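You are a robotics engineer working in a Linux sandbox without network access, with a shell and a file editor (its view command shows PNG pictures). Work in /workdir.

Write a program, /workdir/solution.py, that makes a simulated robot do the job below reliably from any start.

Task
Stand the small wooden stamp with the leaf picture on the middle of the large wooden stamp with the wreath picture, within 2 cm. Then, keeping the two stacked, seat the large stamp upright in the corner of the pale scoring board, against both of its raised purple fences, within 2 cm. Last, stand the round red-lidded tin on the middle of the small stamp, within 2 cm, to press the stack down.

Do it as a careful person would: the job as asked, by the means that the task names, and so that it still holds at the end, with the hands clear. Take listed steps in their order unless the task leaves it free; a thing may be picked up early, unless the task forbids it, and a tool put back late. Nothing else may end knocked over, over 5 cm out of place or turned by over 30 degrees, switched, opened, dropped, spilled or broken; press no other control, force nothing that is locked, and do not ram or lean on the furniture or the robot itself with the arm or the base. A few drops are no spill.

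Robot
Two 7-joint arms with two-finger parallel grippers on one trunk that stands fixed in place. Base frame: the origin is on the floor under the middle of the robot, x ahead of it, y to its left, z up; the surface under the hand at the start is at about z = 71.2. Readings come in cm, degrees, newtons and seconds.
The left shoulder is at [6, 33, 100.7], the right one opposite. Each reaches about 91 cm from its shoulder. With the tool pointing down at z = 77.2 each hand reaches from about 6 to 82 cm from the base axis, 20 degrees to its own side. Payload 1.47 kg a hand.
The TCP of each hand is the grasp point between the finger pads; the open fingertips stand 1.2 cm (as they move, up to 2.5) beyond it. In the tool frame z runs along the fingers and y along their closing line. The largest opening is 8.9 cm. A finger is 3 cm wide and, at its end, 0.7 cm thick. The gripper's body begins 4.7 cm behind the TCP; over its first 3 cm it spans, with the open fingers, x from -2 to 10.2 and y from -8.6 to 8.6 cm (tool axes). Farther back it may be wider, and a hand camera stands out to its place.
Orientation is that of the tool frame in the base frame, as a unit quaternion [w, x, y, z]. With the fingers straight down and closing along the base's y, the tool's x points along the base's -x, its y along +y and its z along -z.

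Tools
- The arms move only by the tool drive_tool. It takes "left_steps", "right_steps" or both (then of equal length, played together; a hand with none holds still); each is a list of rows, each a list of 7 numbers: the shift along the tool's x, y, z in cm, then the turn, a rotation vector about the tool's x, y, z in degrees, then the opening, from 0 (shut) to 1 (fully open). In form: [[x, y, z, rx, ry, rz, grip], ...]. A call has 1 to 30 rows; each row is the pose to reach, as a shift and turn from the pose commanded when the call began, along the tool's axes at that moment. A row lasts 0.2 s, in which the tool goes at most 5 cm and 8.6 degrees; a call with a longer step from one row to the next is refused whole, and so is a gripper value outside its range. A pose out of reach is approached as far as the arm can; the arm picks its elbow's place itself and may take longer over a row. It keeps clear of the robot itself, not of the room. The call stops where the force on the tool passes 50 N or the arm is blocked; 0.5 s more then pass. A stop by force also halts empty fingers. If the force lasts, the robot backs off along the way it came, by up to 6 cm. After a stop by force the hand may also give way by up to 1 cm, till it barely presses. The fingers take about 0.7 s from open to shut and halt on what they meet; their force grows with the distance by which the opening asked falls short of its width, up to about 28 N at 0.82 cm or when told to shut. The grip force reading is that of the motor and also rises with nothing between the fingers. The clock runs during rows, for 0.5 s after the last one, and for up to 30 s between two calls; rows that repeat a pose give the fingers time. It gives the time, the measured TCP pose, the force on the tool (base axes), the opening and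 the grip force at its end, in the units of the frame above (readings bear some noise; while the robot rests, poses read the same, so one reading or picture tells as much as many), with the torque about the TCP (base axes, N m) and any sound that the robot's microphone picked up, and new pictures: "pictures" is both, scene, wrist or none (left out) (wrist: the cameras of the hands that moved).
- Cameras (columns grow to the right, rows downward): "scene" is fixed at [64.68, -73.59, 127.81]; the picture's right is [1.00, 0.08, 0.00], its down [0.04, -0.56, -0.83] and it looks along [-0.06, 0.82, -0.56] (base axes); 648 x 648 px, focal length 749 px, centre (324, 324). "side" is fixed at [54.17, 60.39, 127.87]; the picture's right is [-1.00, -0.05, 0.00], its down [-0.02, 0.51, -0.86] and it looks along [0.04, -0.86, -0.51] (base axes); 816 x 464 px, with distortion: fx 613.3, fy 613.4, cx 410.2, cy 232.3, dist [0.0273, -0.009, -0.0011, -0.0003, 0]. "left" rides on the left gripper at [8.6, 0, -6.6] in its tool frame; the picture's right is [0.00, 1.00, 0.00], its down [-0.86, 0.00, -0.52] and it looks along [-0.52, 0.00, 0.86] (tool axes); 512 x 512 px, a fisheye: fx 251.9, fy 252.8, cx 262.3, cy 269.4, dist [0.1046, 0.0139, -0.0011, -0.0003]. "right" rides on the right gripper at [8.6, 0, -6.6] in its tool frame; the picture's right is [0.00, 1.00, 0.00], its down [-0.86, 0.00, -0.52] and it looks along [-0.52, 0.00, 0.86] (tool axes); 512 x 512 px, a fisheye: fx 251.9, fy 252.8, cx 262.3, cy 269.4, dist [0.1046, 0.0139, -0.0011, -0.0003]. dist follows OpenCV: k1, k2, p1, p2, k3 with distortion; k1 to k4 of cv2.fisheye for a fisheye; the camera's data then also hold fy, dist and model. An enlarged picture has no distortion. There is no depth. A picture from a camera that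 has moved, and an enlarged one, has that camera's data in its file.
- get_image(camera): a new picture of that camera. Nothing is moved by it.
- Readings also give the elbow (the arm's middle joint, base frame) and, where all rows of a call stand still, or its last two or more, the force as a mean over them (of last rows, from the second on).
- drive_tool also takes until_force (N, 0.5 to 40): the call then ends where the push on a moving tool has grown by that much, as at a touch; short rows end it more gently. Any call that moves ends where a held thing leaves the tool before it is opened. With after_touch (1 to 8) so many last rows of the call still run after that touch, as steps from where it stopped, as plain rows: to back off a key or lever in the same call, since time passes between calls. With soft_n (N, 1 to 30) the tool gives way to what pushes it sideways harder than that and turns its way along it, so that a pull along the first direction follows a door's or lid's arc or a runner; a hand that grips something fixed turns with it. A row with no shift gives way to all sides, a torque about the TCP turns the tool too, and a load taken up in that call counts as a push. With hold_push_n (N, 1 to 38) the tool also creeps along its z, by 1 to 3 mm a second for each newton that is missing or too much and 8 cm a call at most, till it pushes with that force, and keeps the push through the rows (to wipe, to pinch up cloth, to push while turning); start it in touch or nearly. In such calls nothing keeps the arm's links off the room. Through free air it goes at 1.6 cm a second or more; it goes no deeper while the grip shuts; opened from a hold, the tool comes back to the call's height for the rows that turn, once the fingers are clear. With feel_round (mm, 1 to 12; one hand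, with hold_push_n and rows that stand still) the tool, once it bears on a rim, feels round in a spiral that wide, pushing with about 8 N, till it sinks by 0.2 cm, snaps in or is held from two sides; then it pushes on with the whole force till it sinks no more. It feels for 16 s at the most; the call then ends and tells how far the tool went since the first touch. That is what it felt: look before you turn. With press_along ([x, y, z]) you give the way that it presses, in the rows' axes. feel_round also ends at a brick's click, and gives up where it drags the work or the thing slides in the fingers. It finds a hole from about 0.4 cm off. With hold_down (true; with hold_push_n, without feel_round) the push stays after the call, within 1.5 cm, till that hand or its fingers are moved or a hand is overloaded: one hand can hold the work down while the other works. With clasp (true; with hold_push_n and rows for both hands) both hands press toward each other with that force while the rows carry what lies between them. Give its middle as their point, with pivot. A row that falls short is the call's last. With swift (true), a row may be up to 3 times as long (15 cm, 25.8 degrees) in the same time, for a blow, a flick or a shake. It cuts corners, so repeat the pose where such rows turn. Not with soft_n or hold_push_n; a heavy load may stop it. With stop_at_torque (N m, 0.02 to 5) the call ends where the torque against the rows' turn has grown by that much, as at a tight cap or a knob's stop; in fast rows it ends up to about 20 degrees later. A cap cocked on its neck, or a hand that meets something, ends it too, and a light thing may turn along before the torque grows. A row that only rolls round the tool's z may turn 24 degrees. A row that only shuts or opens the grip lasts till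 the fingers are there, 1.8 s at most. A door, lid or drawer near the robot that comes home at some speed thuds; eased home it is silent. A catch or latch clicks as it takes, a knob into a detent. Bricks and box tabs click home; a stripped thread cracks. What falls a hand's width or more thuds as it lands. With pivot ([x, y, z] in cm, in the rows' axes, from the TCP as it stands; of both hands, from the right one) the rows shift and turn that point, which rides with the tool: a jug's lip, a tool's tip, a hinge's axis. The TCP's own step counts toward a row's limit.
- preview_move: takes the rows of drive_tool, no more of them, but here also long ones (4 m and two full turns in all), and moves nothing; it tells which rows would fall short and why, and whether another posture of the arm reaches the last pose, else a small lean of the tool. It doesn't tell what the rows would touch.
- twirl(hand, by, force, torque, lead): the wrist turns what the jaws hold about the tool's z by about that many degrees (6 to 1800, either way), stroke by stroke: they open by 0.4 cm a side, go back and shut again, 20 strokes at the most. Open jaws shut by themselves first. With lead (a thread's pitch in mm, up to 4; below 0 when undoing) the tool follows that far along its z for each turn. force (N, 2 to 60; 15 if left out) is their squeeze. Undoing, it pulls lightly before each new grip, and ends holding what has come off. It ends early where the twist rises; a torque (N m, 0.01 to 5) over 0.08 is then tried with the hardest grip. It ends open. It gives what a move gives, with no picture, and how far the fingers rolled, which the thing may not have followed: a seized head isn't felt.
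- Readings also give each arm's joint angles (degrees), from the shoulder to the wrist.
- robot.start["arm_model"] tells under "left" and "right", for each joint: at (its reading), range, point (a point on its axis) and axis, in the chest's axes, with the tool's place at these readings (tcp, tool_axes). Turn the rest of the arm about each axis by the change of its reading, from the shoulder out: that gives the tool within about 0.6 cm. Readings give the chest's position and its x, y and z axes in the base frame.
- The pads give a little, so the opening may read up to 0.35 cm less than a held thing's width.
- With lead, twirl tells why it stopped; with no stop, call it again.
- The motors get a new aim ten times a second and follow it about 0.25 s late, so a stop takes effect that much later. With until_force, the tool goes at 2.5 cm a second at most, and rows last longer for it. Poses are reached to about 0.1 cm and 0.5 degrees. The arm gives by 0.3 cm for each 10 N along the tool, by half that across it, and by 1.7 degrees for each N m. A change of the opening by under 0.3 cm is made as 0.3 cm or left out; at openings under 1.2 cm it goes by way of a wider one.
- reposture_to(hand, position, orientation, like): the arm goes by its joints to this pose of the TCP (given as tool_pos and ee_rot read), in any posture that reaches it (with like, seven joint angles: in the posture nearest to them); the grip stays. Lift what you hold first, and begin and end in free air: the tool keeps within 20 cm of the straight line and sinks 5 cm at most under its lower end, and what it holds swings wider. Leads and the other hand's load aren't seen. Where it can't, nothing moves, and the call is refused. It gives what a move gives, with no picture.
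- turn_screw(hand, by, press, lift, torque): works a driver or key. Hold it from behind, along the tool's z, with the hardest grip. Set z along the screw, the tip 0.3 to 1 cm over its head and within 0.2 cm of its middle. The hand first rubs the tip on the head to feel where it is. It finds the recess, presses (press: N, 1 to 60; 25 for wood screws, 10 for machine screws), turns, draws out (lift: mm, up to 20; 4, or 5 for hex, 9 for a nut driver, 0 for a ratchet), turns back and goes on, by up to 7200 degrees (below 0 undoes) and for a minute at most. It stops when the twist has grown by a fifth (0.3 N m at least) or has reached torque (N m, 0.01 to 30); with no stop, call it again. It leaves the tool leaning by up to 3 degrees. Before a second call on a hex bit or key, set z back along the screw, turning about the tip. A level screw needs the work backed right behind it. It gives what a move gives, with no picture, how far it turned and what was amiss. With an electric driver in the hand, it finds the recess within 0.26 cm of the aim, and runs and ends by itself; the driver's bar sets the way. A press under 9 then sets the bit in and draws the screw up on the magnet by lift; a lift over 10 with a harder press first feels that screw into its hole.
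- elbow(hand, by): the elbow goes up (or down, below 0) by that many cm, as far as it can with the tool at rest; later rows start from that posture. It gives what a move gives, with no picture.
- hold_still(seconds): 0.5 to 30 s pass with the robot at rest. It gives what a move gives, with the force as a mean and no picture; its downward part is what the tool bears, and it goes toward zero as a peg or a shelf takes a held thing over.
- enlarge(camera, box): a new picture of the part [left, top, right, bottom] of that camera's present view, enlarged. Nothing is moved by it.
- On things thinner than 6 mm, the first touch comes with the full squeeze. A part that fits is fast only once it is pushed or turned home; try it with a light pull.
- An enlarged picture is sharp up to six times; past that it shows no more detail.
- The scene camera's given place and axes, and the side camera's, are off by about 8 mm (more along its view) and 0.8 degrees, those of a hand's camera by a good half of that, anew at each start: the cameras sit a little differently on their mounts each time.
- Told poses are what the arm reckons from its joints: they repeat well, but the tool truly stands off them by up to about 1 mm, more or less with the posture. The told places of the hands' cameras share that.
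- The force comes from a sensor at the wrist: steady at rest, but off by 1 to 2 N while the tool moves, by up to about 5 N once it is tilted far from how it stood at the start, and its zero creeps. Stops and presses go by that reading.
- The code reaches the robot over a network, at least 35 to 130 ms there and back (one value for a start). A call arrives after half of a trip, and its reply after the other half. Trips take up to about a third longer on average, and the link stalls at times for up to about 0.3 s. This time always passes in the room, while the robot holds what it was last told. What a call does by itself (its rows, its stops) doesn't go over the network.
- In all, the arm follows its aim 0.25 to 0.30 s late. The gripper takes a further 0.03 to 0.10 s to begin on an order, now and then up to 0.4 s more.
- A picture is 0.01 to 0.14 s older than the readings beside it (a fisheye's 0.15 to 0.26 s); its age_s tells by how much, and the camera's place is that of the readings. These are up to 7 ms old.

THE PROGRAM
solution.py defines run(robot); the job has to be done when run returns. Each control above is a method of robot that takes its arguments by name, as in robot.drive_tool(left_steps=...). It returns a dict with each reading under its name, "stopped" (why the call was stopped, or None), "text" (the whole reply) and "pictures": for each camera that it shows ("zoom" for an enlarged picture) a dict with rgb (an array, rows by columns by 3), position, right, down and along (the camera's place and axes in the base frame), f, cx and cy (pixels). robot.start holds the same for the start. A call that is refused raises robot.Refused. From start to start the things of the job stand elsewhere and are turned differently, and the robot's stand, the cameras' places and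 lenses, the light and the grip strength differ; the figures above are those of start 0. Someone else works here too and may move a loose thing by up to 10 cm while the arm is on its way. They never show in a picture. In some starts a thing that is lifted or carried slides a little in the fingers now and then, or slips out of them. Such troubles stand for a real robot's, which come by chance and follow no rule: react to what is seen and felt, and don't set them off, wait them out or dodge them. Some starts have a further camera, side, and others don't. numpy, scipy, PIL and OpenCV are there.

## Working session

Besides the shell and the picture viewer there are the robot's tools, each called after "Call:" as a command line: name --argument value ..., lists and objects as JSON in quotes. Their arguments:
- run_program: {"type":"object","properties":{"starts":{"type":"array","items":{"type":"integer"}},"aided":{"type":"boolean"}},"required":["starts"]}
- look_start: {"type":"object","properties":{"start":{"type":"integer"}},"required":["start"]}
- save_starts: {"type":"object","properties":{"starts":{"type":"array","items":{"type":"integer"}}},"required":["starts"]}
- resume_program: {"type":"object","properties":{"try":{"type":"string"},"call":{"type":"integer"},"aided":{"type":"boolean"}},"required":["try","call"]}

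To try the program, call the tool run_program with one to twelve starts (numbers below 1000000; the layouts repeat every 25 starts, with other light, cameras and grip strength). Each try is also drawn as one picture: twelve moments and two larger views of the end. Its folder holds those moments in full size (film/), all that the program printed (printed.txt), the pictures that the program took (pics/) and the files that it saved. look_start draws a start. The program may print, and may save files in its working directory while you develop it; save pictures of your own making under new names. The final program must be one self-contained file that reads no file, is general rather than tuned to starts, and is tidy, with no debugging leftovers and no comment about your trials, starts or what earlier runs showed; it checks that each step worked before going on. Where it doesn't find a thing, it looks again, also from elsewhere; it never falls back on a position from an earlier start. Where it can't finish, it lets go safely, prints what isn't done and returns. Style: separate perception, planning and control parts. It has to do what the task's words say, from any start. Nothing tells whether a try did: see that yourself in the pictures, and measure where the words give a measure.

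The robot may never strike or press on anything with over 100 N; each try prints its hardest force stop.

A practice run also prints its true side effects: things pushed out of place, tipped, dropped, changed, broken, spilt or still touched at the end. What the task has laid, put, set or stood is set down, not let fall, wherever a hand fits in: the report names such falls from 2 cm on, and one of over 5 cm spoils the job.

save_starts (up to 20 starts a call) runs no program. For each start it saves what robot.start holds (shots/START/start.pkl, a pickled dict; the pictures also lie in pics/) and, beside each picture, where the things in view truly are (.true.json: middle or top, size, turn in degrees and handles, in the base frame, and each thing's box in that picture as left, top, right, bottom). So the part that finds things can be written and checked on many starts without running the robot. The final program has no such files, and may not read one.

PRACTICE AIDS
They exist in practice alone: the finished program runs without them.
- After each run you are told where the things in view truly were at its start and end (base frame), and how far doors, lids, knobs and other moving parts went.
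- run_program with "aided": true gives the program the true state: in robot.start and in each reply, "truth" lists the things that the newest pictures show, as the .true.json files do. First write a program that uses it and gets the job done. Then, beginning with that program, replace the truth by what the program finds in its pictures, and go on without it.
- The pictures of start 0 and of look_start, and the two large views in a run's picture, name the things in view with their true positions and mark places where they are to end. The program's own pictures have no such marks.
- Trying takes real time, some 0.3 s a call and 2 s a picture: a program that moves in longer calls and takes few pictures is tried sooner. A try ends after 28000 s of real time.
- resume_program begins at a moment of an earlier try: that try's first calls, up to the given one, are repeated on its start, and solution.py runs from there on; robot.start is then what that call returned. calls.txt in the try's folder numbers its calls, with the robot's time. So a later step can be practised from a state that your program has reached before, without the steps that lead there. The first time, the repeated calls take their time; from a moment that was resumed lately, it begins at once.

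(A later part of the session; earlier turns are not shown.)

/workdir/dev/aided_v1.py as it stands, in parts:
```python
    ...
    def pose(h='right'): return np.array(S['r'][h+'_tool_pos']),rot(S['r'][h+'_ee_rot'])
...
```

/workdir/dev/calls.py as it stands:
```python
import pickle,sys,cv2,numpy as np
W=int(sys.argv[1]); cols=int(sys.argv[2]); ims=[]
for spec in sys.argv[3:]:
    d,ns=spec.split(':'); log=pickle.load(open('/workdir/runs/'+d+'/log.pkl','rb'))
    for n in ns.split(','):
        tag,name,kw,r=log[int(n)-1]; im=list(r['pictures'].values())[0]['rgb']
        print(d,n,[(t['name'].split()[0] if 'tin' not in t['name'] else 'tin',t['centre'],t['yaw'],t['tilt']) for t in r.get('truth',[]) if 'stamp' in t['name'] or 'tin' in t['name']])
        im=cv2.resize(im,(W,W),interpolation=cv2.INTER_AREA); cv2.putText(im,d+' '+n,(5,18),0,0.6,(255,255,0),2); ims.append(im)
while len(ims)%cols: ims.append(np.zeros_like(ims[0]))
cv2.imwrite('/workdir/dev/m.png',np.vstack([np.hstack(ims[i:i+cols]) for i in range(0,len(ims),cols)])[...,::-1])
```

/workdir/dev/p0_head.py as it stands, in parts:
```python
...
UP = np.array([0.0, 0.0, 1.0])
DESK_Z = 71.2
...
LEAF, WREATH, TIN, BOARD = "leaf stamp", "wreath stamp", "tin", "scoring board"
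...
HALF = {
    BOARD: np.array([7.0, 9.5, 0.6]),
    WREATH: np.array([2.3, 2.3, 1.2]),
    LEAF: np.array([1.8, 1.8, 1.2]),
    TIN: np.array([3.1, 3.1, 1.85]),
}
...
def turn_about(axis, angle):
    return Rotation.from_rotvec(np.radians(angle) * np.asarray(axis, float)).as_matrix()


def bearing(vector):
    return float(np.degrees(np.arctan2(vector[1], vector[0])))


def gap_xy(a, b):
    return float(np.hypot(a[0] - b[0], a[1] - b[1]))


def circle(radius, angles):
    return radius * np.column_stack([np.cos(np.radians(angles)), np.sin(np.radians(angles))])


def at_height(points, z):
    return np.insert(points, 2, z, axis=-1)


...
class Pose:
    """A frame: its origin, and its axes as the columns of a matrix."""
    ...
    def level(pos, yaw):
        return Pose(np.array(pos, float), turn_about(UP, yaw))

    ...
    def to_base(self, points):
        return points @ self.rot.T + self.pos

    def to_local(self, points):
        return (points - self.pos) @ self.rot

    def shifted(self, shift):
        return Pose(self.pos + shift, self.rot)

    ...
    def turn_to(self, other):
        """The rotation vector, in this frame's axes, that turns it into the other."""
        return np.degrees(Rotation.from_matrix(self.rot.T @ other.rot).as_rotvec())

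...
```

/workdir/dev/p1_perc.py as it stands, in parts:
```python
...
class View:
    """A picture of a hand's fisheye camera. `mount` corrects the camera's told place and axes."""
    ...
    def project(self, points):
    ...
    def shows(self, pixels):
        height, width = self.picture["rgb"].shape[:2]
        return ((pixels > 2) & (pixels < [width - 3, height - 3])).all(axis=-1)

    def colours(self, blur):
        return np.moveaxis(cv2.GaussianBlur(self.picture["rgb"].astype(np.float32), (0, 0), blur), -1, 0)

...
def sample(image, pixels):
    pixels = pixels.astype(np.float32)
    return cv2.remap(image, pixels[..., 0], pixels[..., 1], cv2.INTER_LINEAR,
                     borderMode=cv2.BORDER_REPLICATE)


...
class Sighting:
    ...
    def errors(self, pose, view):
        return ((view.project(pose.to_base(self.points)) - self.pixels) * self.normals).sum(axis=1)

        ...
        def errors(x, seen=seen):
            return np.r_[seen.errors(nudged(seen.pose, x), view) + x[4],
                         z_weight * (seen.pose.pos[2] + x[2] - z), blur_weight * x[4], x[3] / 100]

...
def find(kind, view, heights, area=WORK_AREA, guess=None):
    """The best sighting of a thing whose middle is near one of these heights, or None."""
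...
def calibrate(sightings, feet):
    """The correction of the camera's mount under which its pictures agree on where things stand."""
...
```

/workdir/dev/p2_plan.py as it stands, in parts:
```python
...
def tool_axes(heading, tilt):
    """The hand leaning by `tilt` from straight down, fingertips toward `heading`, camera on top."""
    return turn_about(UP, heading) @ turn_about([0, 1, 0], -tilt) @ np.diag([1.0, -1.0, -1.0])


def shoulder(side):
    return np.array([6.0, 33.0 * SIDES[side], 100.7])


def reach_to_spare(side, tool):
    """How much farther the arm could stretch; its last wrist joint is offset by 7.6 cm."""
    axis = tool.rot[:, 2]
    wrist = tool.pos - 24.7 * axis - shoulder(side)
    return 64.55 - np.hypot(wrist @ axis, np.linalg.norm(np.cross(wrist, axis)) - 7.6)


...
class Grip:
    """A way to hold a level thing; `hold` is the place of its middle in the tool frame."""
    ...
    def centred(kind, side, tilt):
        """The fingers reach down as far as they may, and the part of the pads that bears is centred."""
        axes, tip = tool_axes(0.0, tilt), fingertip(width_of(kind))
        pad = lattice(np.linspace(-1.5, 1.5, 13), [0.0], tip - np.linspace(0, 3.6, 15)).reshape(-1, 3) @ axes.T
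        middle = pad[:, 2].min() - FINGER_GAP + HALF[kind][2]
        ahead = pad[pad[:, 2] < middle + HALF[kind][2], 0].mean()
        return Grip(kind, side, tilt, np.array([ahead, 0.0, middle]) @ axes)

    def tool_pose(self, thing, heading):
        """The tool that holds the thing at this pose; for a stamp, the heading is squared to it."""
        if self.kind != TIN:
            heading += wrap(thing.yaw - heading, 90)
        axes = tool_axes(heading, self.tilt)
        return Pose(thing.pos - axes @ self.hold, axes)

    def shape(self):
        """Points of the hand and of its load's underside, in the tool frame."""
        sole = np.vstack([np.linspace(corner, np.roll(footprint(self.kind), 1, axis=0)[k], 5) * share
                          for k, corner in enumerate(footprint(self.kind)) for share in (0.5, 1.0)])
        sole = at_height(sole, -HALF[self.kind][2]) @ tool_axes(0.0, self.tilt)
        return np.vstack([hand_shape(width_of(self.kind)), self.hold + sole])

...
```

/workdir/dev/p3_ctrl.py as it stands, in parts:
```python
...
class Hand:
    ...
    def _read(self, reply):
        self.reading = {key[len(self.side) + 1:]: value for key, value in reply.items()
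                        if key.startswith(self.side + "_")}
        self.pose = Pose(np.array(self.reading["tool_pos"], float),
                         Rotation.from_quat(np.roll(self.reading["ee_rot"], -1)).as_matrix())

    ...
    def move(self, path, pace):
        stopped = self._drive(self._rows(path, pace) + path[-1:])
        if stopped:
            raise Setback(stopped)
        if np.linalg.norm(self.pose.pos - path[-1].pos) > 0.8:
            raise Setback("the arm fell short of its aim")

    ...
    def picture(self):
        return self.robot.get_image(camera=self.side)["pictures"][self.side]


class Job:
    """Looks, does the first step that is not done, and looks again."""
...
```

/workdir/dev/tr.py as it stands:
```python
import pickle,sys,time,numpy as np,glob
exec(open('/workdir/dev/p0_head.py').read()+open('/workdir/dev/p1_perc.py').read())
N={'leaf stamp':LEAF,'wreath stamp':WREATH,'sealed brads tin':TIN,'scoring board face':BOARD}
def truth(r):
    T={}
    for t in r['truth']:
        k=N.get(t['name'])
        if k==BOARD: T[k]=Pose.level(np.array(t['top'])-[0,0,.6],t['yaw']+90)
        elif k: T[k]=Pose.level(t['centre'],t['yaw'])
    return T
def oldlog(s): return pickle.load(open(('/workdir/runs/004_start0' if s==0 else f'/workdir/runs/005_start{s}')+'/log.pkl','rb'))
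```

View /workdir/dev/m.png

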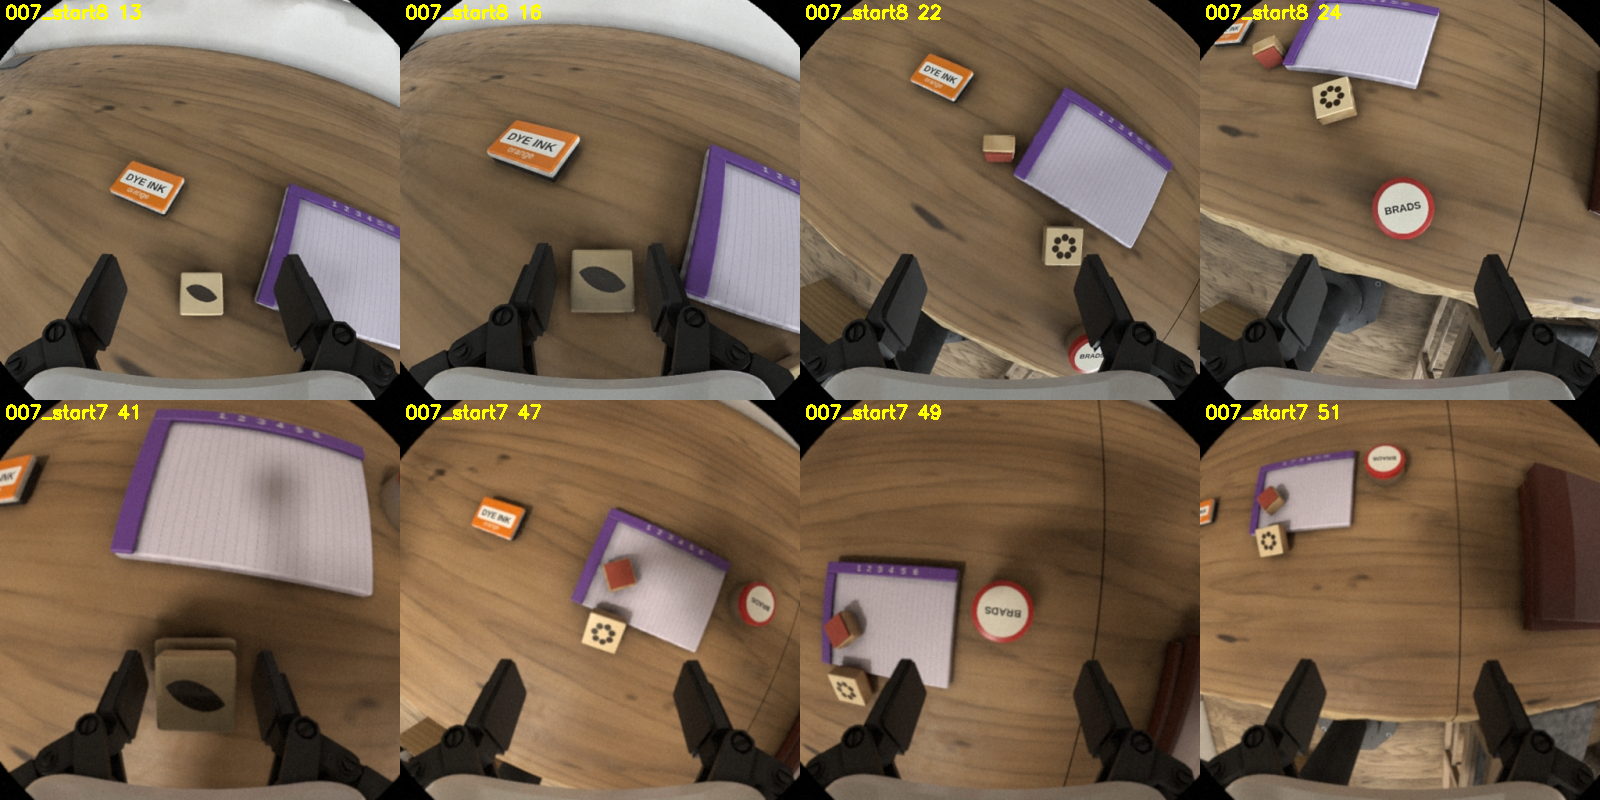

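```bash
cd /workdir; python dev/events.py runs/005_start* 2>&1 | cut -c1-160; cat > dev/ev2.py <<'E'
import pickle,sys,numpy as np
from scipy.spatial.transform import Rotation as Ro
N={'leaf stamp':'leaf','wreath stamp':'wreath','sealed brads tin':'tin'}
W={3.6:'leaf',4.6:'wreath',6.2:'tin'}
def rot(q): return Ro.from_quat([q[1],q[2],q[3],q[0]]).as_matrix()
for d in sys.argv[1:]:
    log=pickle.load(open(d+'/log.pkl','rb')); T={}; held=None; out=[]; last=None
    for n,(tag,name,kw,r) in enumerate(log,1):
        if 'right_tool_pos' in r: last=r
        side='left' if ('left_steps' in kw or kw.get('hand')=='left' or kw.get('camera')=='left') else 'right'
        if last is None: continue
        p,R=np.array(last[side+'_tool_pos']),rot(last[side+'_ee_rot'])
        if name=='get_image':
            for t in r.get('truth') or []:
                k=N.get(t['name'])
                if k:
                    T[k]=np.array(t['centre'])
                    if k==held:
                        x=R.T@(T[k]-p)
                        if np.linalg.norm(x-rel)>0.3 or t['tilt']>2: out.append(f"{n} {k} slid base {np.round(R@(x-rel),1)} tool {np.round(x-rel,1)} tilt {t['tilt']} dt {last['t']-t0:.1f} path {np.linalg.norm(p-p0):.0f}")
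                        rel=x
        o=last[side+'_opening']; h=[k for w,k in W.items() if abs(o-w)<.4 and last[side+'_finger_force']>8]
        if h and not held: held=h[0]; rel=R.T@(T[held]-p); t0=last['t']; p0=p
        if held and not h:
            if 'left the tool' in (r.get('stopped') or ''): out.append(f"{n} {held} OUT at {np.round(p,1)} dt {last['t']-t0:.1f} path {np.linalg.norm(p-p0):.0f} tilt {np.degrees(np.arccos(-R[2,2])):.0f} row {r['stopped'][:18]}")
            held=None
    if out: print(d,*out,sep='\n   ')
E
python dev/ev2.py runs/006* runs/007*
```

```text
runs/005_start1
   elbow min
   95.3
   above wreath: leaf off 0.2
runs/005_start10 elbow min 100.3
runs/005_start11
   elbow min
   92.8
   near wreath: leaf off 0.2
   lift tin: in-hand [-3.3  1.3  1.3] tilt 0
   near tin: in-hand [-22.2   6.9 -26.3] tilt 0
   rise tin: in-hand [-3.  -0.1  2.4] tilt 0
   above tin: in-hand [-4.4  0.1 -5.4] tilt 0
   touch tin: in-hand [ 1.2 -0.2 -1. ] tilt 0
runs/005_start12 elbow min 102.31
runs/005_start2
   elbow min
   98.99
   above wreath: in-hand [-0.2 -0.   0.2] tilt 3
   fence1: in-hand [ 0.  -0.   0.1] tilt 3
runs/005_start3
   elbow min
   107.11
   near wreath: in-hand [-0.3 -0.   0.5] tilt 2
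   near tin: in-hand [-7.6 -0.5 -1.3] tilt 0
   rise tin: in-hand [-8.4 -0.8 -0.8] tilt 0
   above tin: in-hand [-5.6 -0.2 -4.4] tilt 0
   touch tin: in-hand [ 0.8  0.4 -1.3] tilt 0
runs/005_start4
   elbow min
   95.8
   hover leaf: leaf moved [-1.7  5.9  0. ] hand dist 7
   over leaf: leaf moved [-0.6  2.1  0. ] hand dist 12
runs/005_start5
   elbow min
   105.21
   hover tin: tin moved [ 2.5 -5.7  0.1] hand dist 7
   over tin: tin moved [ 0.7 -1.8 -0.1] hand dist 12
runs/005_start6
   elbow min
   112.61
   lift leaf: in-hand [-0.3 -0.   0.3] tilt 1
   near wreath: in-hand [-0.5  0.   0.7] tilt 1
runs/005_start7 elbow min 99.38
runs/005_start8
   elbow min
   106.7
   lift leaf: in-hand [-0.4  0.   0.7] tilt 2
   near leaf: in-hand [ 0.  0. -0.] tilt 3
   rise leaf: in-hand [ 0.  -0.1  0. ] tilt 3
runs/005_start9 elbow min 103.4
runs/006_start3
   21 leaf slid base [ 0.1  0.  -0.3] tool [-0.1  0.   0.2] tilt 3 dt 9.0 path 11
   35 wreath slid base [ 0.  -0.1 -0.7] tool [-0.3  0.1  0.6] tilt 2 dt 5.4 path 10
runs/007_start10
   35 wreath slid base [ 0.1 -0.3 -0. ] tool [0.1 0.3 0.1] tilt 0 dt 3.4 path 13
runs/007_start11
   72 wreath OUT at [72.   0.2 77.7] dt 2.1 path 7 tilt 60 row stopped in row 8 (
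   83 wreath OUT at [72.5  0.2 77.7] dt 1.6 path 4 tilt 60 row stopped in row 6 (
   223 wreath slid base [-0.1  0.1 -0.2] tool [-0.2 -0.1  0. ] tilt 3 dt 3.1 path 9
runs/007_start12
   34 wreath OUT at [ 70.5 -12.7  77.5] dt 2.1 path 8 tilt 30 row stopped in row 9 (
   46 leaf slid base [ 0.   0.  -0.3] tool [-0.2 -0.   0.3] tilt 1 dt 3.3 path 9
   86 tin OUT at [ 70.2 -24.9  77.6] dt 4.1 path 13 tilt 30 row stopped in row 16 
runs/007_start14
   37 wreath slid base [-0.  -0.  -0.5] tool [-0.3  0.   0.4] tilt 4 dt 7.2 path 23
runs/007_start2
   55 tin slid base [-0.6 -0.4 -1.8] tool [-1.7  0.1  0.9] tilt 1 dt 6.2 path 29
   71 tin slid base [-0.  -0.1 -0.5] tool [-0.4  0.1  0.3] tilt 3 dt 3.0 path 7
runs/007_start6
   55 tin slid base [-0.1  0.1 -1.7] tool [-0.9 -0.1  1.4] tilt 0 dt 5.5 path 25
runs/007_start7
   43 wreath OUT at [71.3 -5.2 78. ] dt 2.5 path 9 tilt 35 row stopped in row 10 
runs/007_start8
   18 leaf OUT at [58.  -1.7 77.8] dt 2.0 path 7 tilt 60 row stopped in row 8 (
```

```bash
cd /workdir; cat > dev/kin.py <<'E'
import pickle,numpy as np,json,glob
exec(open('/workdir/dev/p0_head.py').read()+open('/workdir/dev/p1_perc.py').read()+open('/workdir/dev/p2_plan.py').read())
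S=pickle.load(open('/workdir/shots/0/start.pkl','rb'))
def fk(q,side='right',S=S,elbow=False):
    m=S['arm_model'][side]; P=Pose(np.array(S['chest position']),np.eye(3)); el=None
    for i,(a,at,pt,ax) in enumerate(zip(q,m['at'],m['point'],m['axis'])):
        if i==3: el=P.to_base(np.array(pt))
        R=turn_about(np.array(ax)/np.linalg.norm(ax),a-at); P=P@Pose(np.array(pt)-R@pt,R)
    T=P@Pose(np.array(m['tcp']),np.array(m['tool_axes']).T)
    return (T,el) if elbow else T
def ik(T,q0,w=0.01,side='right'):
    lo,hi=np.array(S['arm_model'][side]['range']).T
    f=lambda q:np.r_[(P:=fk(q,side)).pos-T.pos,P.turn_to(T)*.3,w*(q-q0)]
    r=least_squares(f,np.clip(q0,lo+1,hi-1),bounds=(lo,hi)); return r.x,np.linalg.norm(r.fun[:6])
if __name__=='__main__':
    for q in ([76,73,-62,74,62,40,6],[36,86,15,31,90,-39,-85],[0,30,0,110,0,20,0]):
        T,e=fk(np.array(q,float),elbow=True); print(q,T.pos.round(1),round(T.yaw),e.round())
    for s in range(25):
        J=json.load(open(glob.glob(f'/workdir/shots/{s}/pics/*scene*.true.json')[0]))
        th=J['things'] if isinstance(J,dict) and 'things' in J else J
        D={t['name']:t for t in th}
        b=D.get('scoring board face')
        seat=np.array(b['top'])+[3.3,5.6,1.2]
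        o=[]
        for tilt in (30,35,40,45,50,55,60):
            g=Grip.centred(WREATH,'right',tilt); o.append(reach_to_spare('right',g.tool_pose(Pose.level(seat,0),0)))
        o2=[]
        for tilt in (30,35,40,45,50):
            g=Grip.centred(TIN,'right',tilt); o2.append(reach_to_spare('right',g.tool_pose(Pose.level(seat+[0,0,5.45],0),bearing(seat-shoulder('right')))))
        print(s,seat.round(1)[:2],np.round(o,1).tolist(),np.round(o2,1).tolist())
E
python dev/kin.py
```

```text
[76, 73, -62, 74, 62, 40, 6] [67.2 10.1 80.3] 6 [ 17.  -6. 107.]
[36, 86, 15, 31, 90, -39, -85] [76.7  0.3 77.6] 0 [ 29. -15.  98.]
[0, 30, 0, 110, 0, 20, 0] [ 68.7 -33.   81.6] 0 [ 25. -33. 123.]
0 [85.2  0.6] [-3.4, -2.2, -1.1, -0.4, 0.3, 0.7, 1.0] [-2.4, -1.0, 0.2, 1.1, 1.7]
1 [84.7 -4.4] [-0.9, 0.4, 1.4, 2.2, 2.8, 3.2, 3.4] [-0.1, 1.3, 2.4, 3.4, 4.0]
2 [82.2  0.6] [-0.7, 0.5, 1.5, 2.3, 2.9, 3.3, 3.6] [0.4, 1.7, 2.9, 3.8, 4.5]
3 [78.3 -7.1] [6.0, 7.2, 8.2, 9.0, 9.6, 9.9, 10.0] [6.8, 8.2, 9.3, 10.2, 10.8]
4 [85.2  0.6] [-3.4, -2.2, -1.1, -0.4, 0.3, 0.7, 1.0] [-2.4, -1.0, 0.2, 1.1, 1.7]
5 [ 78.3 -12.8] [8.0, 9.2, 10.2, 10.9, 11.5, 11.7, 11.8] [8.6, 9.9, 11.1, 11.9, 12.5]
6 [73.1  0.6] [7.2, 8.4, 9.3, 10.1, 10.7, 11.0, 11.2] [8.6, 10.0, 11.1, 12.0, 12.6]
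7 [81.7 -4.4] [1.9, 3.1, 4.1, 4.9, 5.5, 5.8, 6.0] [2.7, 4.1, 5.2, 6.1, 6.8]
8 [73.3 -4.4] [9.4, 10.6, 11.6, 12.3, 12.9, 13.2, 13.4] [10.5, 11.9, 13.0, 13.8, 14.4]
9 [78.3 -3.1] [4.4, 5.6, 6.6, 7.3, 8.0, 8.3, 8.5] [5.4, 6.8, 7.9, 8.8, 9.4]
10 [80.5  0.6] [0.8, 2.0, 3.0, 3.8, 4.4, 4.8, 5.0] [1.9, 3.3, 4.4, 5.3, 6.0]
11 [84.4  0.6] [-2.7, -1.4, -0.4, 0.4, 1.0, 1.4, 1.7] [-1.7, -0.3, 0.9, 1.8, 2.5]
12 [ 83.3 -10.3] [2.5, 3.7, 4.8, 5.5, 6.1, 6.4, 6.5] [3.1, 4.5, 5.6, 6.5, 7.1]
13 [78.3 -3.4] [4.5, 5.7, 6.7, 7.5, 8.1, 8.4, 8.6] [5.5, 6.9, 8.0, 8.9, 9.5]
14 [78.3 -2.4] [4.1, 5.3, 6.3, 7.0, 7.6, 8.0, 8.2] [5.1, 6.5, 7.6, 8.5, 9.1]
15 [78.3 -8.6] [6.6, 7.8, 8.8, 9.5, 10.1, 10.4, 10.5] [7.3, 8.7, 9.8, 10.7, 11.3]
16 [78.3 -6.2] [5.7, 6.9, 7.9, 8.6, 9.2, 9.6, 9.7] [6.5, 7.9, 9.0, 9.9, 10.5]
17 [79.5  0.6] [1.7, 2.9, 3.8, 4.6, 5.3, 5.6, 5.9] [2.8, 4.2, 5.4, 6.2, 6.9]
18 [78.3 -6.8] [5.9, 7.1, 8.1, 8.9, 9.4, 9.8, 9.9] [6.7, 8.1, 9.2, 10.1, 10.7]
19 [81.6  0.6] [-0.2, 1.0, 2.0, 2.8, 3.4, 3.8, 4.1] [0.9, 2.3, 3.4, 4.3, 5.0]
20 [73.5 -4.4] [9.3, 10.4, 11.4, 12.1, 12.7, 13.0, 13.2] [10.3, 11.7, 12.8, 13.7, 14.2]
21 [80.3  0.6] [1.0, 2.2, 3.2, 3.9, 4.6, 5.0, 5.2] [2.1, 3.5, 4.6, 5.5, 6.2]
22 [78.3 -8. ] [6.4, 7.6, 8.6, 9.3, 9.9, 10.2, 10.3] [7.1, 8.5, 9.6, 10.5, 11.1]
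23 [73.1 -4.4] [9.6, 10.8, 11.7, 12.5, 13.0, 13.4, 13.5] [10.7, 12.1, 13.2, 14.0, 14.6]
24 [81.6 -4.4] [2.0, 3.2, 4.2, 4.9, 5.6, 5.9, 6.1] [2.8, 4.2, 5.3, 6.2, 6.9]
```

```bash
cd /workdir; cat > dev/k2.py <<'E'
exec(open('/workdir/dev/kin.py').read().split("if __name__")[0])
np.set_printoptions(suppress=True,linewidth=150)
rng=np.random.default_rng(0)
for tilt in (50,60):
    g=Grip.centred(WREATH,'right',tilt); T=g.tool_pose(Pose.level([85.2,.6,73.6],0),0)
    print(tilt,T.pos.round(1))
    for q0 in ([20,70,0,50,0,20,0],[20,70,0,50,-60,30,60],[20,70,0,50,60,30,-60],[40,70,-60,50,0,30,60],[0,70,60,50,-120,30,60],[20,70,0,50,90,-30,-90],[20,70,0,50,-90,-30,90]):
        q,e=ik(T,np.array(q0,float),0.002); print('  ',q0,q.round(),round(e,2),fk(q,elbow=True)[1].round())
E
python dev/k2.py; python - <<'E'
import pickle
for d in ('004_start0','005_start4','005_start11'):
    log=pickle.load(open(f'/workdir/runs/{d}/log.pkl','rb'))
    for tag,r in log:
        if 'wreath' in tag and tag.split()[0] in('hover','shut','near','touch'): print(d,tag,r['right_tool_pos'],[round(x) for x in r['right_joint angles']])
E
grep -E "PLAN|seat>set_down>feel|pick_up>feel" runs/007_start4/trace.txt | cut -c1-170
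```

```text
50 [84.6  0.6 75.8]
   [20, 70, 0, 50, 0, 20, 0] [ 37.  86. -34.  39.  -0.  17.  47.] 0.0 [ 31. -18.  98.]
   [20, 70, 0, 50, -60, 30, 60] [ 24.  84.   3.  33. -56.  24.  67.] 0.0 [ 33. -21.  98.]
   [20, 70, 0, 50, 60, 30, -60] [ 43.  94. -57.  36.  40.  21.  30.] 0.01 [ 30. -16.  96.]
   [40, 70, -60, 50, 0, 30, 60] [ 38.  87. -36.  39.   4.  17.  45.] 0.0 [ 31. -17.  98.]
   [0, 70, 60, 50, -120, 30, 60] [  11.   93.   61.   32. -115.   42.   69.] 0.0 [ 34. -23.  97.]
   [20, 70, 0, 50, 90, -30, -90] [ 43.  96. -63.  34.  48.  23.  28.] 0.01 [ 30. -16.  95.]
   [20, 70, 0, 50, -90, -30, 90] [ 22.  85.  11.  32. -65.  27.  69.] 0.01 [ 33. -21.  98.]
60 [84.6  0.6 75.6]
   [20, 70, 0, 50, 0, 20, 0] [ 45.  92. -54.  45.  12.   6.  54.] 0.0 [ 30. -15.  96.]
   [20, 70, 0, 50, -60, 30, 60] [ 28.  83. -12.  38. -71.  17.  95.] 0.0 [ 33. -20.  99.]
   [20, 70, 0, 50, 60, 30, -60] [ 48. 100. -69.  41.  48.  11.  36.] 0.01 [ 29. -15.  94.]
   [40, 70, -60, 50, 0, 30, 60] [ 44.  90. -50.  46.   1.   5.  62.] 0.0 [ 30. -16.  97.]
   [0, 70, 60, 50, -120, 30, 60] [   8.   90.   54.   41. -131.   39.   89.] 0.0 [ 34. -25.  98.]
   [20, 70, 0, 50, 90, -30, -90] [ 48. 102. -74.  40.  55.  12.  33.] 0.01 [ 29. -15.  93.]
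   [20, 70, 0, 50, -90, -30, 90] [ 26.  83.  -5.  37. -79.  19.  96.] 0.0 [ 33. -20.  99.]
004_start0 hover wreath [56.24, -4.41, 79.47] [22, 42, 0, 135, -16, -57, 1]
004_start0 shut wreath [56.25, -4.33, 74.5] [22, 52, 0, 130, -16, -61, -1]
004_start0 near wreath [77.39, 0.6, 77.9] [67, 88, -58, 71, 74, 1, 3]
004_start0 touch wreath [83.6, -0.38, 75.71] [53, 100, -71, 48, 63, 10, 24]
005_start4 hover wreath [58.25, 6.02, 79.43] [-14, 54, 52, 110, -165, 27, 125]
005_start4 shut wreath [58.37, 5.94, 74.54] [-13, 61, 50, 107, -171, 30, 126]
005_start4 near wreath [77.29, 0.34, 77.85] [2, 68, 42, 76, -130, 46, 112]
005_start4 touch wreath [83.56, -0.35, 75.78] [8, 82, 41, 50, -126, 37, 99]
005_start11 hover wreath [64.06, -1.04, 79.53] [68, 50, -48, 112, 141, 48, -126]
005_start11 shut wreath [64.17, -1.04, 74.53] [65, 56, -45, 109, 146, 52, -129]
005_start11 near wreath [76.57, 0.42, 77.81] [71, 92, -63, 72, 84, 4, -1]
005_start11 touch wreath [82.78, -0.32, 75.71] [56, 101, -73, 51, 72, 10, 18]
   PLAN leaf stamp right tilt 30 heading 48
15 pick_up>feel t=35.4 r p=[72.2, 12.21, 74.82] o=5.4 g=0.0 F=[0.1, 0.4, -0.3] q=[-133, -73, 152, 53, 54, 35, -42] el=[28, -13, 105] 
   PLAN wreath stamp right tilt 60 heading 40
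31 pick_up>feel t=67.1 r p=[58.33, 5.88, 74.38] o=6.4 g=0.1 F=[0.2, 0.5, -0.3] q=[-99, -56, 135, 110, 165, 36, -131] el=[14, -8, 114] 
39 seat>set_down>feel t=84.5 r p=[83.78, -0.18, 75.64] o=4.6 g=22.5 F=[-0.1, 0.7, -0.3] q=[-128, -102, 107, 46, 66, 11, 23] el=[27, -14, 93] stopped in row 21 (right hand
43 seat>set_down>feel t=91.3 r p=[84.75, 0.87, 75.71] o=4.6 g=22.6 F=[0.0, 0.0, 0.0] q=[-133, -104, 100, 37, 60, 15, 33] el=[29, -16, 93] stopped in row 4 (right hand): t
   PLAN tin right tilt 60 heading 16
51 pick_up>feel t=108.9 r p=[52.64, -19.37, 74.98] o=8.0 g=0.0 F=[0.1, 0.4, -0.6] q=[-67, -93, 117, 146, 175, 52, -82] el=[-1, -4, 97] 
```

```bash
cd /workdir; cat > dev/hue.py <<'E'
exec(open('/workdir/dev/tr.py').read())
np.set_printoptions(suppress=True,linewidth=170,precision=2)
for d in sorted(glob.glob('/workdir/runs/00[67]*')):
    log=pickle.load(open(d+'/log.pkl','rb')); S={k:[] for k in('top','side','desk','board','lid')}
    for tag,name,kw,r in log:
        if name!='get_image' or 'survey' not in tag: continue
        v=View(list(r['pictures'].values())[0],np.zeros(6)); T=truth(r); R,G,B=v.colours(0.8)+4
        H=np.stack([np.log(R/G),np.log(B/G),np.log(G)],-1)
        def add(k,pts):
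            px=v.project(pts); ok=v.shows(px)&(px[:,1]<290)
            if ok.any(): S[k].append(sample(H,px[ok][None])[0])
        for k in (LEAF,WREATH):
            if k in T and np.linalg.norm(T[k].pos-v.camera.pos)<35:
                h=HALF[k][0]; add('top',T[k].to_base(np.array([[a*(h-.6),b*(h-.6),1.2] for a in(-1,1) for b in(-1,1)])))
                add('desk',at_height(T[k].pos[:2]+circle(6,np.arange(0,360,20)),71.2))
                c=T[k].to_local(v.camera.pos)
                for ax in(0,1):
                    if abs(c[ax])>12:
                        p=np.zeros((3,3)); p[:,ax]=h*np.sign(c[ax]); p[:,1-ax]=[-.7,0,.7]; add('side',T[k].to_base(p))
        if BOARD in T: add('board',T[BOARD].to_base(at_height(circle(3,np.arange(0,360,40)),.6)))
    print(d[-11:],*[f"{k} {np.median(np.vstack(S[k]),0)}±{np.percentile(np.abs(np.vstack(S[k])-np.median(np.vstack(S[k]),0)),75,0)[:2]}" for k in ('top','side','desk') if S[k]])
E
python dev/hue.py; python - <<'E'
import pickle,cv2,numpy as np
ims=[]
for d,n,box in (('007_start8',22,(215,150,295,230)),('007_start8',24,(50,30,130,110)),('007_start7',47,(230,180,330,330)),('007_start7',51,(50,95,150,215))):
    r=pickle.load(open(f'/workdir/runs/{d}/log.pkl','rb'))[n-1][3]; im=list(r['pictures'].values())[0]['rgb'][box[1]:box[3],box[0]:box[2]]
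    f=cv2.GaussianBlur(im.astype(np.float32),(0,0),0.8)+4; s=330/im.shape[0]
    a=np.clip((np.log(f[...,0]/f[...,1]))*250,0,255); b=np.clip(128+np.log(f[...,2]/f[...,1])*200,0,255)
    col=np.vstack([cv2.resize(x,None,fx=s,fy=s,interpolation=cv2.INTER_CUBIC)[:330] for x in (im,np.dstack([a]*3).astype(np.uint8),np.dstack([b]*3).astype(np.uint8))]); ims.append(col)
cv2.imwrite('/workdir/dev/m.png',np.hstack(ims)[...,::-1])
E
```

```text
/006_start1 top [ 0.13 -0.32  5.17]±[0.07 0.06] side [ 0.2  -0.37  4.71]±[0.01 0.01] desk [ 0.24 -0.38  4.63]±[0.01 0.03]
/006_start3 top [ 0.07 -0.25  5.24]±[0.   0.01] desk [ 0.19 -0.33  4.69]±[0.01 0.02]
007_start10 top [ 0.11 -0.22  5.09]±[0.02 0.02] side [ 0.22 -0.27  4.3 ]±[0.05 0.03] desk [ 0.22 -0.28  4.51]±[0.02 0.03]
007_start11 top [ 0.11 -0.25  5.06]±[0.   0.01] side [ 0.17 -0.32  4.7 ]±[0.04 0.02] desk [ 0.23 -0.33  4.5 ]±[0.01 0.02]
007_start12 top [ 0.12 -0.25  5.14]±[0.01 0.01] side [ 0.26 -0.39  4.29]±[0.02 0.  ] desk [ 0.24 -0.33  4.55]±[0.01 0.02]
007_start13 top [ 0.21 -0.3   4.28]±[0.04 0.07] side [ 0.1  -0.25  5.07]±[0. 0.] desk [ 0.22 -0.31  4.57]±[0.05 0.17]
007_start14 top [ 0.15 -0.32  5.  ]±[0.04 0.02] side [ 0.26 -0.47  4.39]±[0.01 0.02] desk [ 0.26 -0.4   4.48]±[0.02 0.03]
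/007_start2 top [ 0.14 -0.27  5.14]±[0.01 0.02] side [ 0.23 -0.38  4.73]±[0.01 0.02] desk [ 0.27 -0.36  4.54]±[0.02 0.04]
/007_start4 top [ 0.15 -0.25  4.94]±[0.06 0.05] side [ 0.21 -0.32  4.64]±[0.03 0.04] desk [ 0.24 -0.31  4.54]±[0.01 0.02]
/007_start5 top [ 0.13 -0.21  5.22]±[0.01 0.02] desk [ 0.25 -0.29  4.67]±[0.01 0.02]
/007_start6 top [ 0.11 -0.28  5.1 ]±[0.   0.01] desk [ 0.22 -0.34  4.46]±[0.01 0.02]
/007_start7 top [ 0.17 -0.33  5.09]±[0.03 0.02] side [ 0.28 -0.41  4.65]±[0.02 0.02] desk [ 0.29 -0.41  4.55]±[0.02 0.03]
/007_start8 top [ 0.09 -0.22  5.16]±[0.01 0.02] side [ 0.24 -0.35  4.05]±[0.02 0.02] desk [ 0.2  -0.3   4.53]±[0.02 0.03]
/007_start9 top [ 0.15 -0.28  5.04]±[0.07 0.09] side [ 0.25 -0.35  4.29]±[0.04 0.02] desk [ 0.24 -0.36  4.47]±[0.02 0.02]
```

View /workdir/dev/m.png

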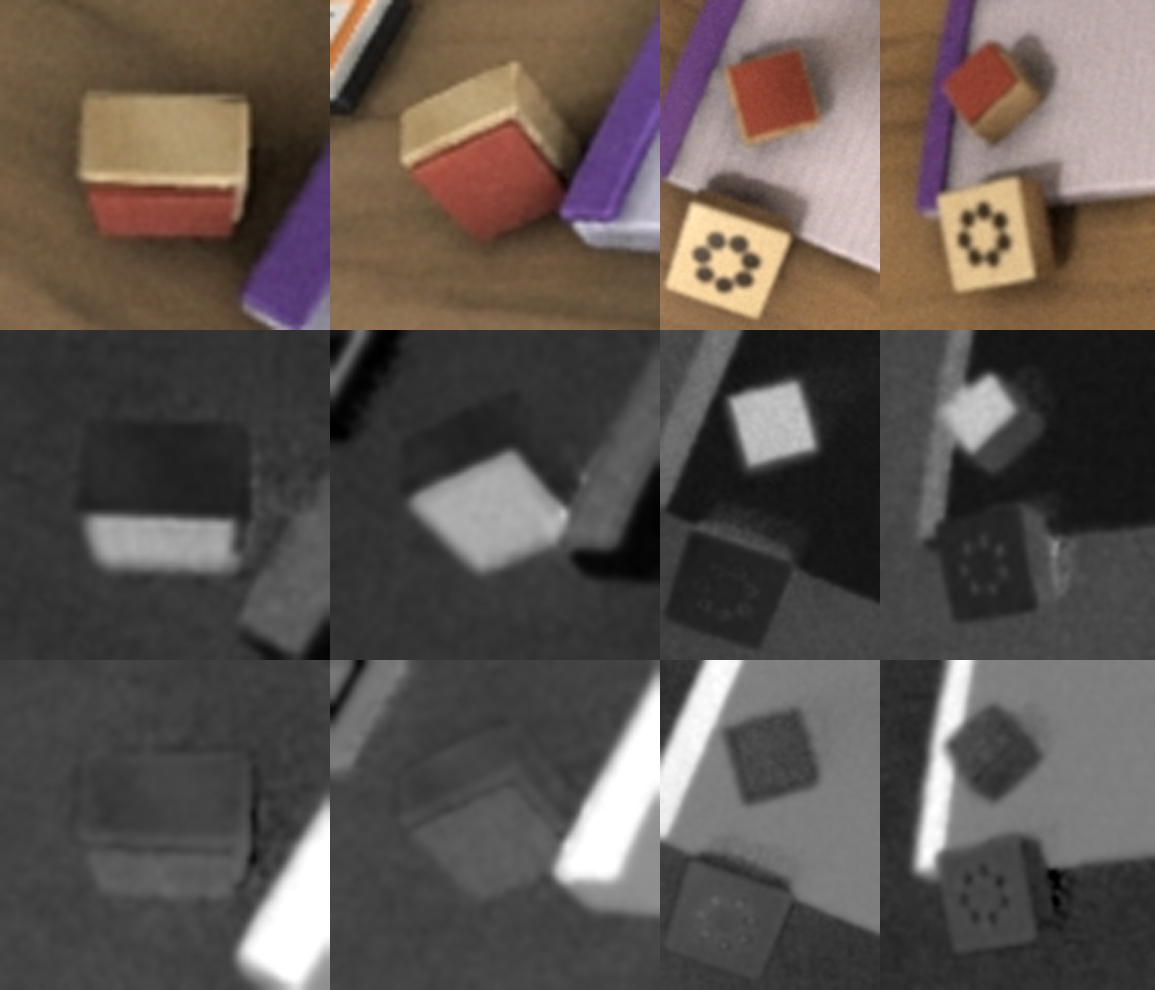

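```bash
cd /workdir; cat > dev/x1.py <<'E'

def run(robot):
    job=Job(robot); h=job.hands['right']; o=job.hands['left']
    o.move([Pose(np.array([42.0,42.0,98.0]),o.pose.rot)],3)
    def repost(T,like):
        t0=h.t if hasattr(h,'t') else 0
        r=robot.reposture_to(hand='right',position=T.pos.tolist(),orientation=np.roll(Rotation.from_matrix(T.rot).as_quat(),1).tolist(),like=like); h._read(r); h.t=r['t']; return r,r['t']-t0
    r,dt=repost(Pose(np.array([54,-28,94.]),tool_axes(0,30)),[0,0,0,120,0,30,0]); print(r['text'][:700],dt)
    F={'A':[20,45,0,115,0,-35,0],'B':[56,75,-60,90,110,35,-70],'C':[0,60,50,100,-140,35,110]}
    g=Grip.centred(WREATH,'right',55); goal=g.tool_pose(Pose.level([85.2,.6,73.6],0),0); shown=False
    for f,like in F.items():
        for xy in ((52,-16),(52,8),(58,-4),(65,8),(65,-16),(76,0)):
            out=[]
            for sw in (-40,0,40):
                hd=bearing(np.array(xy)-shoulder('right')[:2])+sw
                T=g.tool_pose(Pose.level([*xy,72.4],hd),hd)
                try: r,dt=repost(T.shifted(18*UP),like)
                except robot.Refused as e: out.append('refused '+str(e)[:60]); continue
                path=[T,T.shifted(3.5*UP),goal.shifted([-8,0,2.5]),goal.shifted([0,0,2.5]),goal]
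                rows=[[*h.pose.to_local(p.pos),*h.pose.turn_to(p),1.0] for p in path]
                p=robot.preview_move(right_steps=np.round(rows,3).tolist())
                ok='every row is in reach' in p['text']
                if not ok and not shown: print({k:v for k,v in p.items()}); shown=True
                out.append(f"{'ok ' if ok else 'NO '}{[round(x) for x in r['right_joint angles']]} {dt:.0f}s")
            print(f,xy,' | '.join(out))
E
cat dev/p0_head.py dev/p1_perc.py dev/p2_plan.py dev/p3_ctrl.py dev/x1.py > solution.py
```

```text
(no output)
```

Call:
run_program --starts '[0]' --aided true

```text
start 0: the program ran to its end; ended at 155 s after 110 calls; force stops 0; side effects: none; picture: runs/008_start0/film.png
truly, at the start (base frame, cm): leaf stamp middle [56.5, 5.8, 72.4], turned 139.0 degrees; wreath stamp middle [56.7, -4.0, 72.4], turned -141.0 degrees; scoring board face top [81.9, -5.0, 72.4], turned -90.0 degrees; sealed brads tin middle [75.5, -25.7, 73.0], turned 128.0 degrees; thick leather planner middle [68.5, -52.5, 75.4], turned -93.0 degrees; thin leather planner middle [67.0, -53.0, 72.5], turned -91.0 degrees; sealed ink pad middle [81.9, 20.0, 72.1], turned -90.0 degrees; scoring board middle [81.9, -5.0, 72.0], turned -90.0 degrees
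truly, at the end (base frame, cm): leaf stamp middle [56.5, 5.8, 72.4], turned 139.0 degrees; wreath stamp middle [56.7, -4.0, 72.4], turned -141.0 degrees; scoring board face top [81.9, -5.0, 72.4], turned -90.0 degrees; sealed brads tin middle [75.5, -25.7, 73.0], turned 128.0 degrees; scoring board middle [81.9, -5.0, 72.0], turned -90.0 degrees; sealed ink pad middle [81.9, 20.0, 72.1], turned -90.0 degrees; jute pouch middle [113.5, -1.1, 102.4], turned -90.0 degrees; felt pen middle [111.2, -17.9, 100.8], turned -88.0 degrees; felt pen middle [111.2, -20.1, 100.8], turned 147.0 degrees; felt pen middle [112.4, -18.5, 100.8], turned 154.0 degrees; felt pen middle [111.2, -22.0, 100.8], turned 142.0 degrees; felt pen middle [113.8, -18.6, 100.8], turned 50.0 degrees; felt pen middle [111.2, -23.6, 101.2], turned -111.0 degrees; jute pouch middle [113.5, -20.8, 102.0], turned -90.0 degrees; felt pen middle [112.5, -22.3, 101.2], turned -12.0 degrees; jute pouch middle [113.5, 20.8, 102.2], turned -90.0 degrees
{'name': 'sealed ink pad', 'centre': [81.9, 20.0, 72.1], 'size': [7.7, 5.0, 1.8], 'yaw': -90.0, 'tilt': 0, 'foot_top_z': [71.2, 73.0]}, {'name': 'scoring board', 'centre': [81.9, -5.0, 72.0], 'size': [19.0, 14.0, 1.7], 'yaw': -90.0, 'tilt': 0, 'foot_top_z': [71.2, 72.9]}], 'pictures': {}}
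A (52, 8) NO [34, 44, 40, 96, 83, -67, -60] 4s | ok [24, 18, 23, 135, 15, -28, -17] 2s | ok [-33, 45, 75, 124, 17, 7, -76] 2s
A (58, -4) NO [13, 46, 52, 102, 78, -74, -57] 2s | ok [9, 16, 24, 139, 12, -30, -14] 2s | ok [52, 55, -65, 101, -69, -84, 61] 3s
A (65, 8) ok [87, 50, -59, 99, -14, 14, 72] 3s | ok [37, 31, -4, 111, -8, -18, 9] 2s | ok [-21, 55, 63, 100, -3, 14, -60] 3s
A (65, -16) ok [95, 54, -75, 125, 19, 7, 49] 5s | ok [-1, 18, 22, 135, 14, -28, -16] 3s | ok [-61, 48, 76, 126, 3, 5, -65] 2s
A (76, 0) ok [77, 75, -74, 80, 43, 27, 36] 4s | ok [25, 40, 0, 96, -1, -11, 1] 3s | ok [-20, 60, 58, 82, -3, 20, -59] 2s
B (52, -16) ok [102, 32, -58, 127, 118, -29, -54] 4s | ok [126, 42, -100, 147, 132, 28, -99] 2s | ok [105, 23, -104, 142, 98, 62, -124] 2s
B (52, 8) NO [86, 42, -32, 92, 127, -36, -75] 3s | ok [104, 28, -61, 119, 133, 14, -111] 2s | ok [86, 31, -63, 117, 101, 61, -116] 2s
B (58, -4) NO [86, 44, -48, 96, 143, -30, -85] 3s | ok [102, 31, -71, 124, 133, 18, -107] 2s | ok [78, 28, -67, 122, 100, 60, -118] 2s
B (65, 8) ok [98, 79, -81, 95, 61, 27, 23] 4s | ok [84, 47, -55, 99, 115, 19, -83] 3s | ok [66, 47, -57, 93, 105, 65, -106] 2s
B (65, -16) NO [65, 43, -37, 92, 132, -34, -78] 3s | ok [88, 40, -73, 122, 127, 23, -96] 2s | ok [65, 35, -70, 118, 104, 65, -116] 2s
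B (76, 0) ok [78, 82, -82, 78, 56, 32, 30] 5s | ok [69, 58, -59, 86, 109, 24, -68] 3s | ok [48, 55, -52, 77, 104, 64, -99] 2s
C (52, -16) ok [36, -5, -3, 142, -88, 41, 125] 6s | ok [-79, 101, 97, 155, -134, 71, 58] 4s | ok [-26, 19, 18, 130, -98, -46, 41] 4s
C (52, 8) ok [-7, 35, 69, 118, -103, 65, 116] 3s | ok [-29, 38, 71, 121, -127, 22, 98] 3s | ok [-10, 46, 44, 90, -143, -32, 86] 2s
C (58, -4) ok [-26, 37, 77, 122, -105, 69, 116] 3s | ok [-37, 25, 64, 122, -136, 14, 116] 2s | ok [-29, 45, 51, 95, -148, -29, 89] 2s
C (65, 8) ok [7, 43, 49, 93, -101, 60, 107] 3s | ok [-11, 44, 50, 98, -116, 16, 87] 2s | ok [15, 67, 10, 35, -135, -54, 102] 2s
C (65, -16) ok [-30, 31, 66, 118, -101, 62, 116] 3s | ok [-44, 27, 58, 118, -135, 13, 115] 2s | ok [-32, 43, 37, 92, -133, -33, 79] 2s
C (76, 0) ok [-2, 62, 63, 77, -113, 71, 96] 3s | ok [-13, 52, 47, 85, -104, 16, 72] 2s | ok [-28, 92, 94, 77, -73, 41, -25] 4s
```

```bash
cd /workdir; cat > dev/lg.py <<'E'
import pickle,sys,time,numpy as np,glob
exec(open('/workdir/dev/p0_head.py').read()+open('/workdir/dev/p1_perc.py').read())
np.set_printoptions(suppress=True,linewidth=170,precision=2)
N={'leaf stamp':LEAF,'wreath stamp':WREATH,'sealed brads tin':TIN,'scoring board face':BOARD}
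def truth(r):
    T={}
    for t in r.get('truth') or []:
        k=N.get(t['name'])
        if k==BOARD: T[k]=Pose.level(np.array(t['top'])-[0,0,.6],t['yaw']+90)
        elif k: T[k]=Pose.level(t['centre'],t['yaw'])
    return T
def load(d):
    log=pickle.load(open(f'/workdir/runs/{d}/log.pkl','rb')); pics={i+1:(x[0],list(x[3]['pictures'].values())[0],x[3]) for i,x in enumerate(log) if x[1]=='get_image'}
    import os
    f=f'/workdir/runs/{d}/mount.npy'
    if not os.path.exists(f):
        sv=[p for tag,p,r in pics.values() if 'survey' in tag][:5]
        ss=sorted(filter(None,[find(k,View(p,np.zeros(6)),[DESK_Z+HALF[k][2]]) for p in sv for k in (BOARD,WREATH,LEAF,TIN)]),key=lambda s:s.distance)
        np.save(f,calibrate(ss,{k:DESK_Z for k in HALF}))
    m=np.load(f)
    return {n:(tag,View(p,m),truth(r),r) for n,(tag,p,r) in pics.items()}
E
cat > dev/b1.py <<'E'
exec(open('/workdir/dev/lg.py').read())
rows=[]
for d in sorted(glob.glob('/workdir/runs/00[67]*')):
    d=d.split('/')[-1]
    for n,(tag,v,T,r) in list(load(d).items())[:28]:
        if BOARD not in T: continue
        s=find(BOARD,v,[71.8])
        if s:
            e=gap_xy(s.pose.pos,T[BOARD].pos); seat=lambda P:P.to_base(np.array([3.3,5.6,0])); es=gap_xy(seat(s.pose),seat(T[BOARD]))
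            err=s.errors(s.pose,v); ok=np.abs(err-np.median(err))<0.45+0.08*v.picture['f']/s.distance
            P=s.points[ok]; long_=((P[:,0]>5.5)&(P[:,1]<7.5)).sum(); short=((P[:,1]>7.8)&(P[:,0]<5.2)).sum()
            rows.append((d,n,tag[-28:],round(e,2),round(es,2),round(s.quality,2),int(long_),int(short),round(s.distance)))
print(len(rows)); 
for r in sorted(rows,key=lambda r:-r[4])[:14]: print(r)
print(np.percentile([r[5:8] for r in rows],[1,5,10,25,50],axis=0))
E
python dev/b1.py; grep -c "tin ?\|leaf?" runs/00[67]*/trace.txt | tr '\n' ' '; python dev/calls.py 400 4 007_start2:52,55,57 007_start6:55
```

```text
254
('007_start2', 52, 'pick_up>confirm>look', 4.53, 12.67, 0.61, 42, 78, 27)
('007_start10', 52, 'pick_up>confirm>look', 3.96, 12.04, 0.62, 40, 78, 18)
('007_start9', 32, 'pick_up>confirm>look', 2.79, 7.01, 0.56, 68, 36, 20)
('007_start12', 32, 'pick_up>confirm>look', 0.45, 0.45, 0.62, 62, 62, 17)
('007_start14', 49, 'pick_up>confirm>look', 0.41, 0.41, 0.64, 103, 24, 27)
('007_start2', 32, 'pick_up>confirm>look', 0.39, 0.39, 0.98, 110, 78, 24)
('007_start5', 32, 'pick_up>confirm>look', 0.39, 0.39, 0.77, 67, 78, 18)
('007_start7', 22, 'pick_up>confirm>look', 0.37, 0.38, 0.7, 53, 78, 27)
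('007_start10', 29, 'pick_up>confirm>look', 0.36, 0.37, 1.0, 111, 80, 22)
('007_start12', 59, 'pick_up>confirm>look', 0.35, 0.35, 0.98, 110, 78, 15)
('007_start5', 63, 'review>look', 0.33, 0.35, 0.68, 79, 50, 30)
('007_start5', 19, 'ng_over_goal>check_load>look', 0.34, 0.34, 0.6, 67, 54, 23)
('007_start5', 47, 'review>look', 0.31, 0.34, 0.85, 96, 65, 27)
('007_start2', 13, 'pick_up>confirm>look', 0.32, 0.33, 0.98, 110, 78, 25)
[[  0.55  29.95  18.12]
 [  0.62  53.65  36.65]
 [  0.67  69.6   47.  ]
 [  0.77  89.    62.75]
 [  0.95 110.    78.  ]]
runs/006_start1/trace.txt:0 runs/006_start3/trace.txt:0 runs/007_start10/trace.txt:0 runs/007_start11/trace.txt:0 runs/007_start12/trace.txt:0 runs/007_start13/trace.txt:0 runs/007_start14/trace.txt:0 runs/007_start2/trace.txt:0 runs/007_start4/trace.txt:0 runs/007_start5/trace.txt:0 runs/007_start6/trace.txt:0 runs/007_start7/trace.txt:0 runs/007_start8/trace.txt:0 runs/007_start9/trace.txt:0 007_start2 52 [('leaf', [82.4, 0.8, 76.1], -90.0, 0), ('wreath', [82.5, 0.9, 73.7], -180.0, 0), ('tin', [60.7, -27.7, 73.0], -139.0, 0)]
007_start2 55 [('leaf', [82.4, 0.8, 76.1], -90.0, 0), ('wreath', [82.5, 0.9, 73.7], -180.0, 0), ('tin', [74.4, -2.7, 74.3], -110.0, 1)]
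007_start2 57 [('leaf', [94.2, 2.1, 72.4], -169.0, 180), ('wreath', [82.5, 0.9, 73.7], -180.0, 0), ('tin', [81.8, 0.4, 78.7], -110.0, 1)]
007_start6 55 [('leaf', [80.2, 11.1, 76.1], 156.0, 0), ('wreath', [80.1, 11.1, 73.7], 156.0, 0), ('tin', [66.3, -2.7, 74.0], -58.0, 0)]
```

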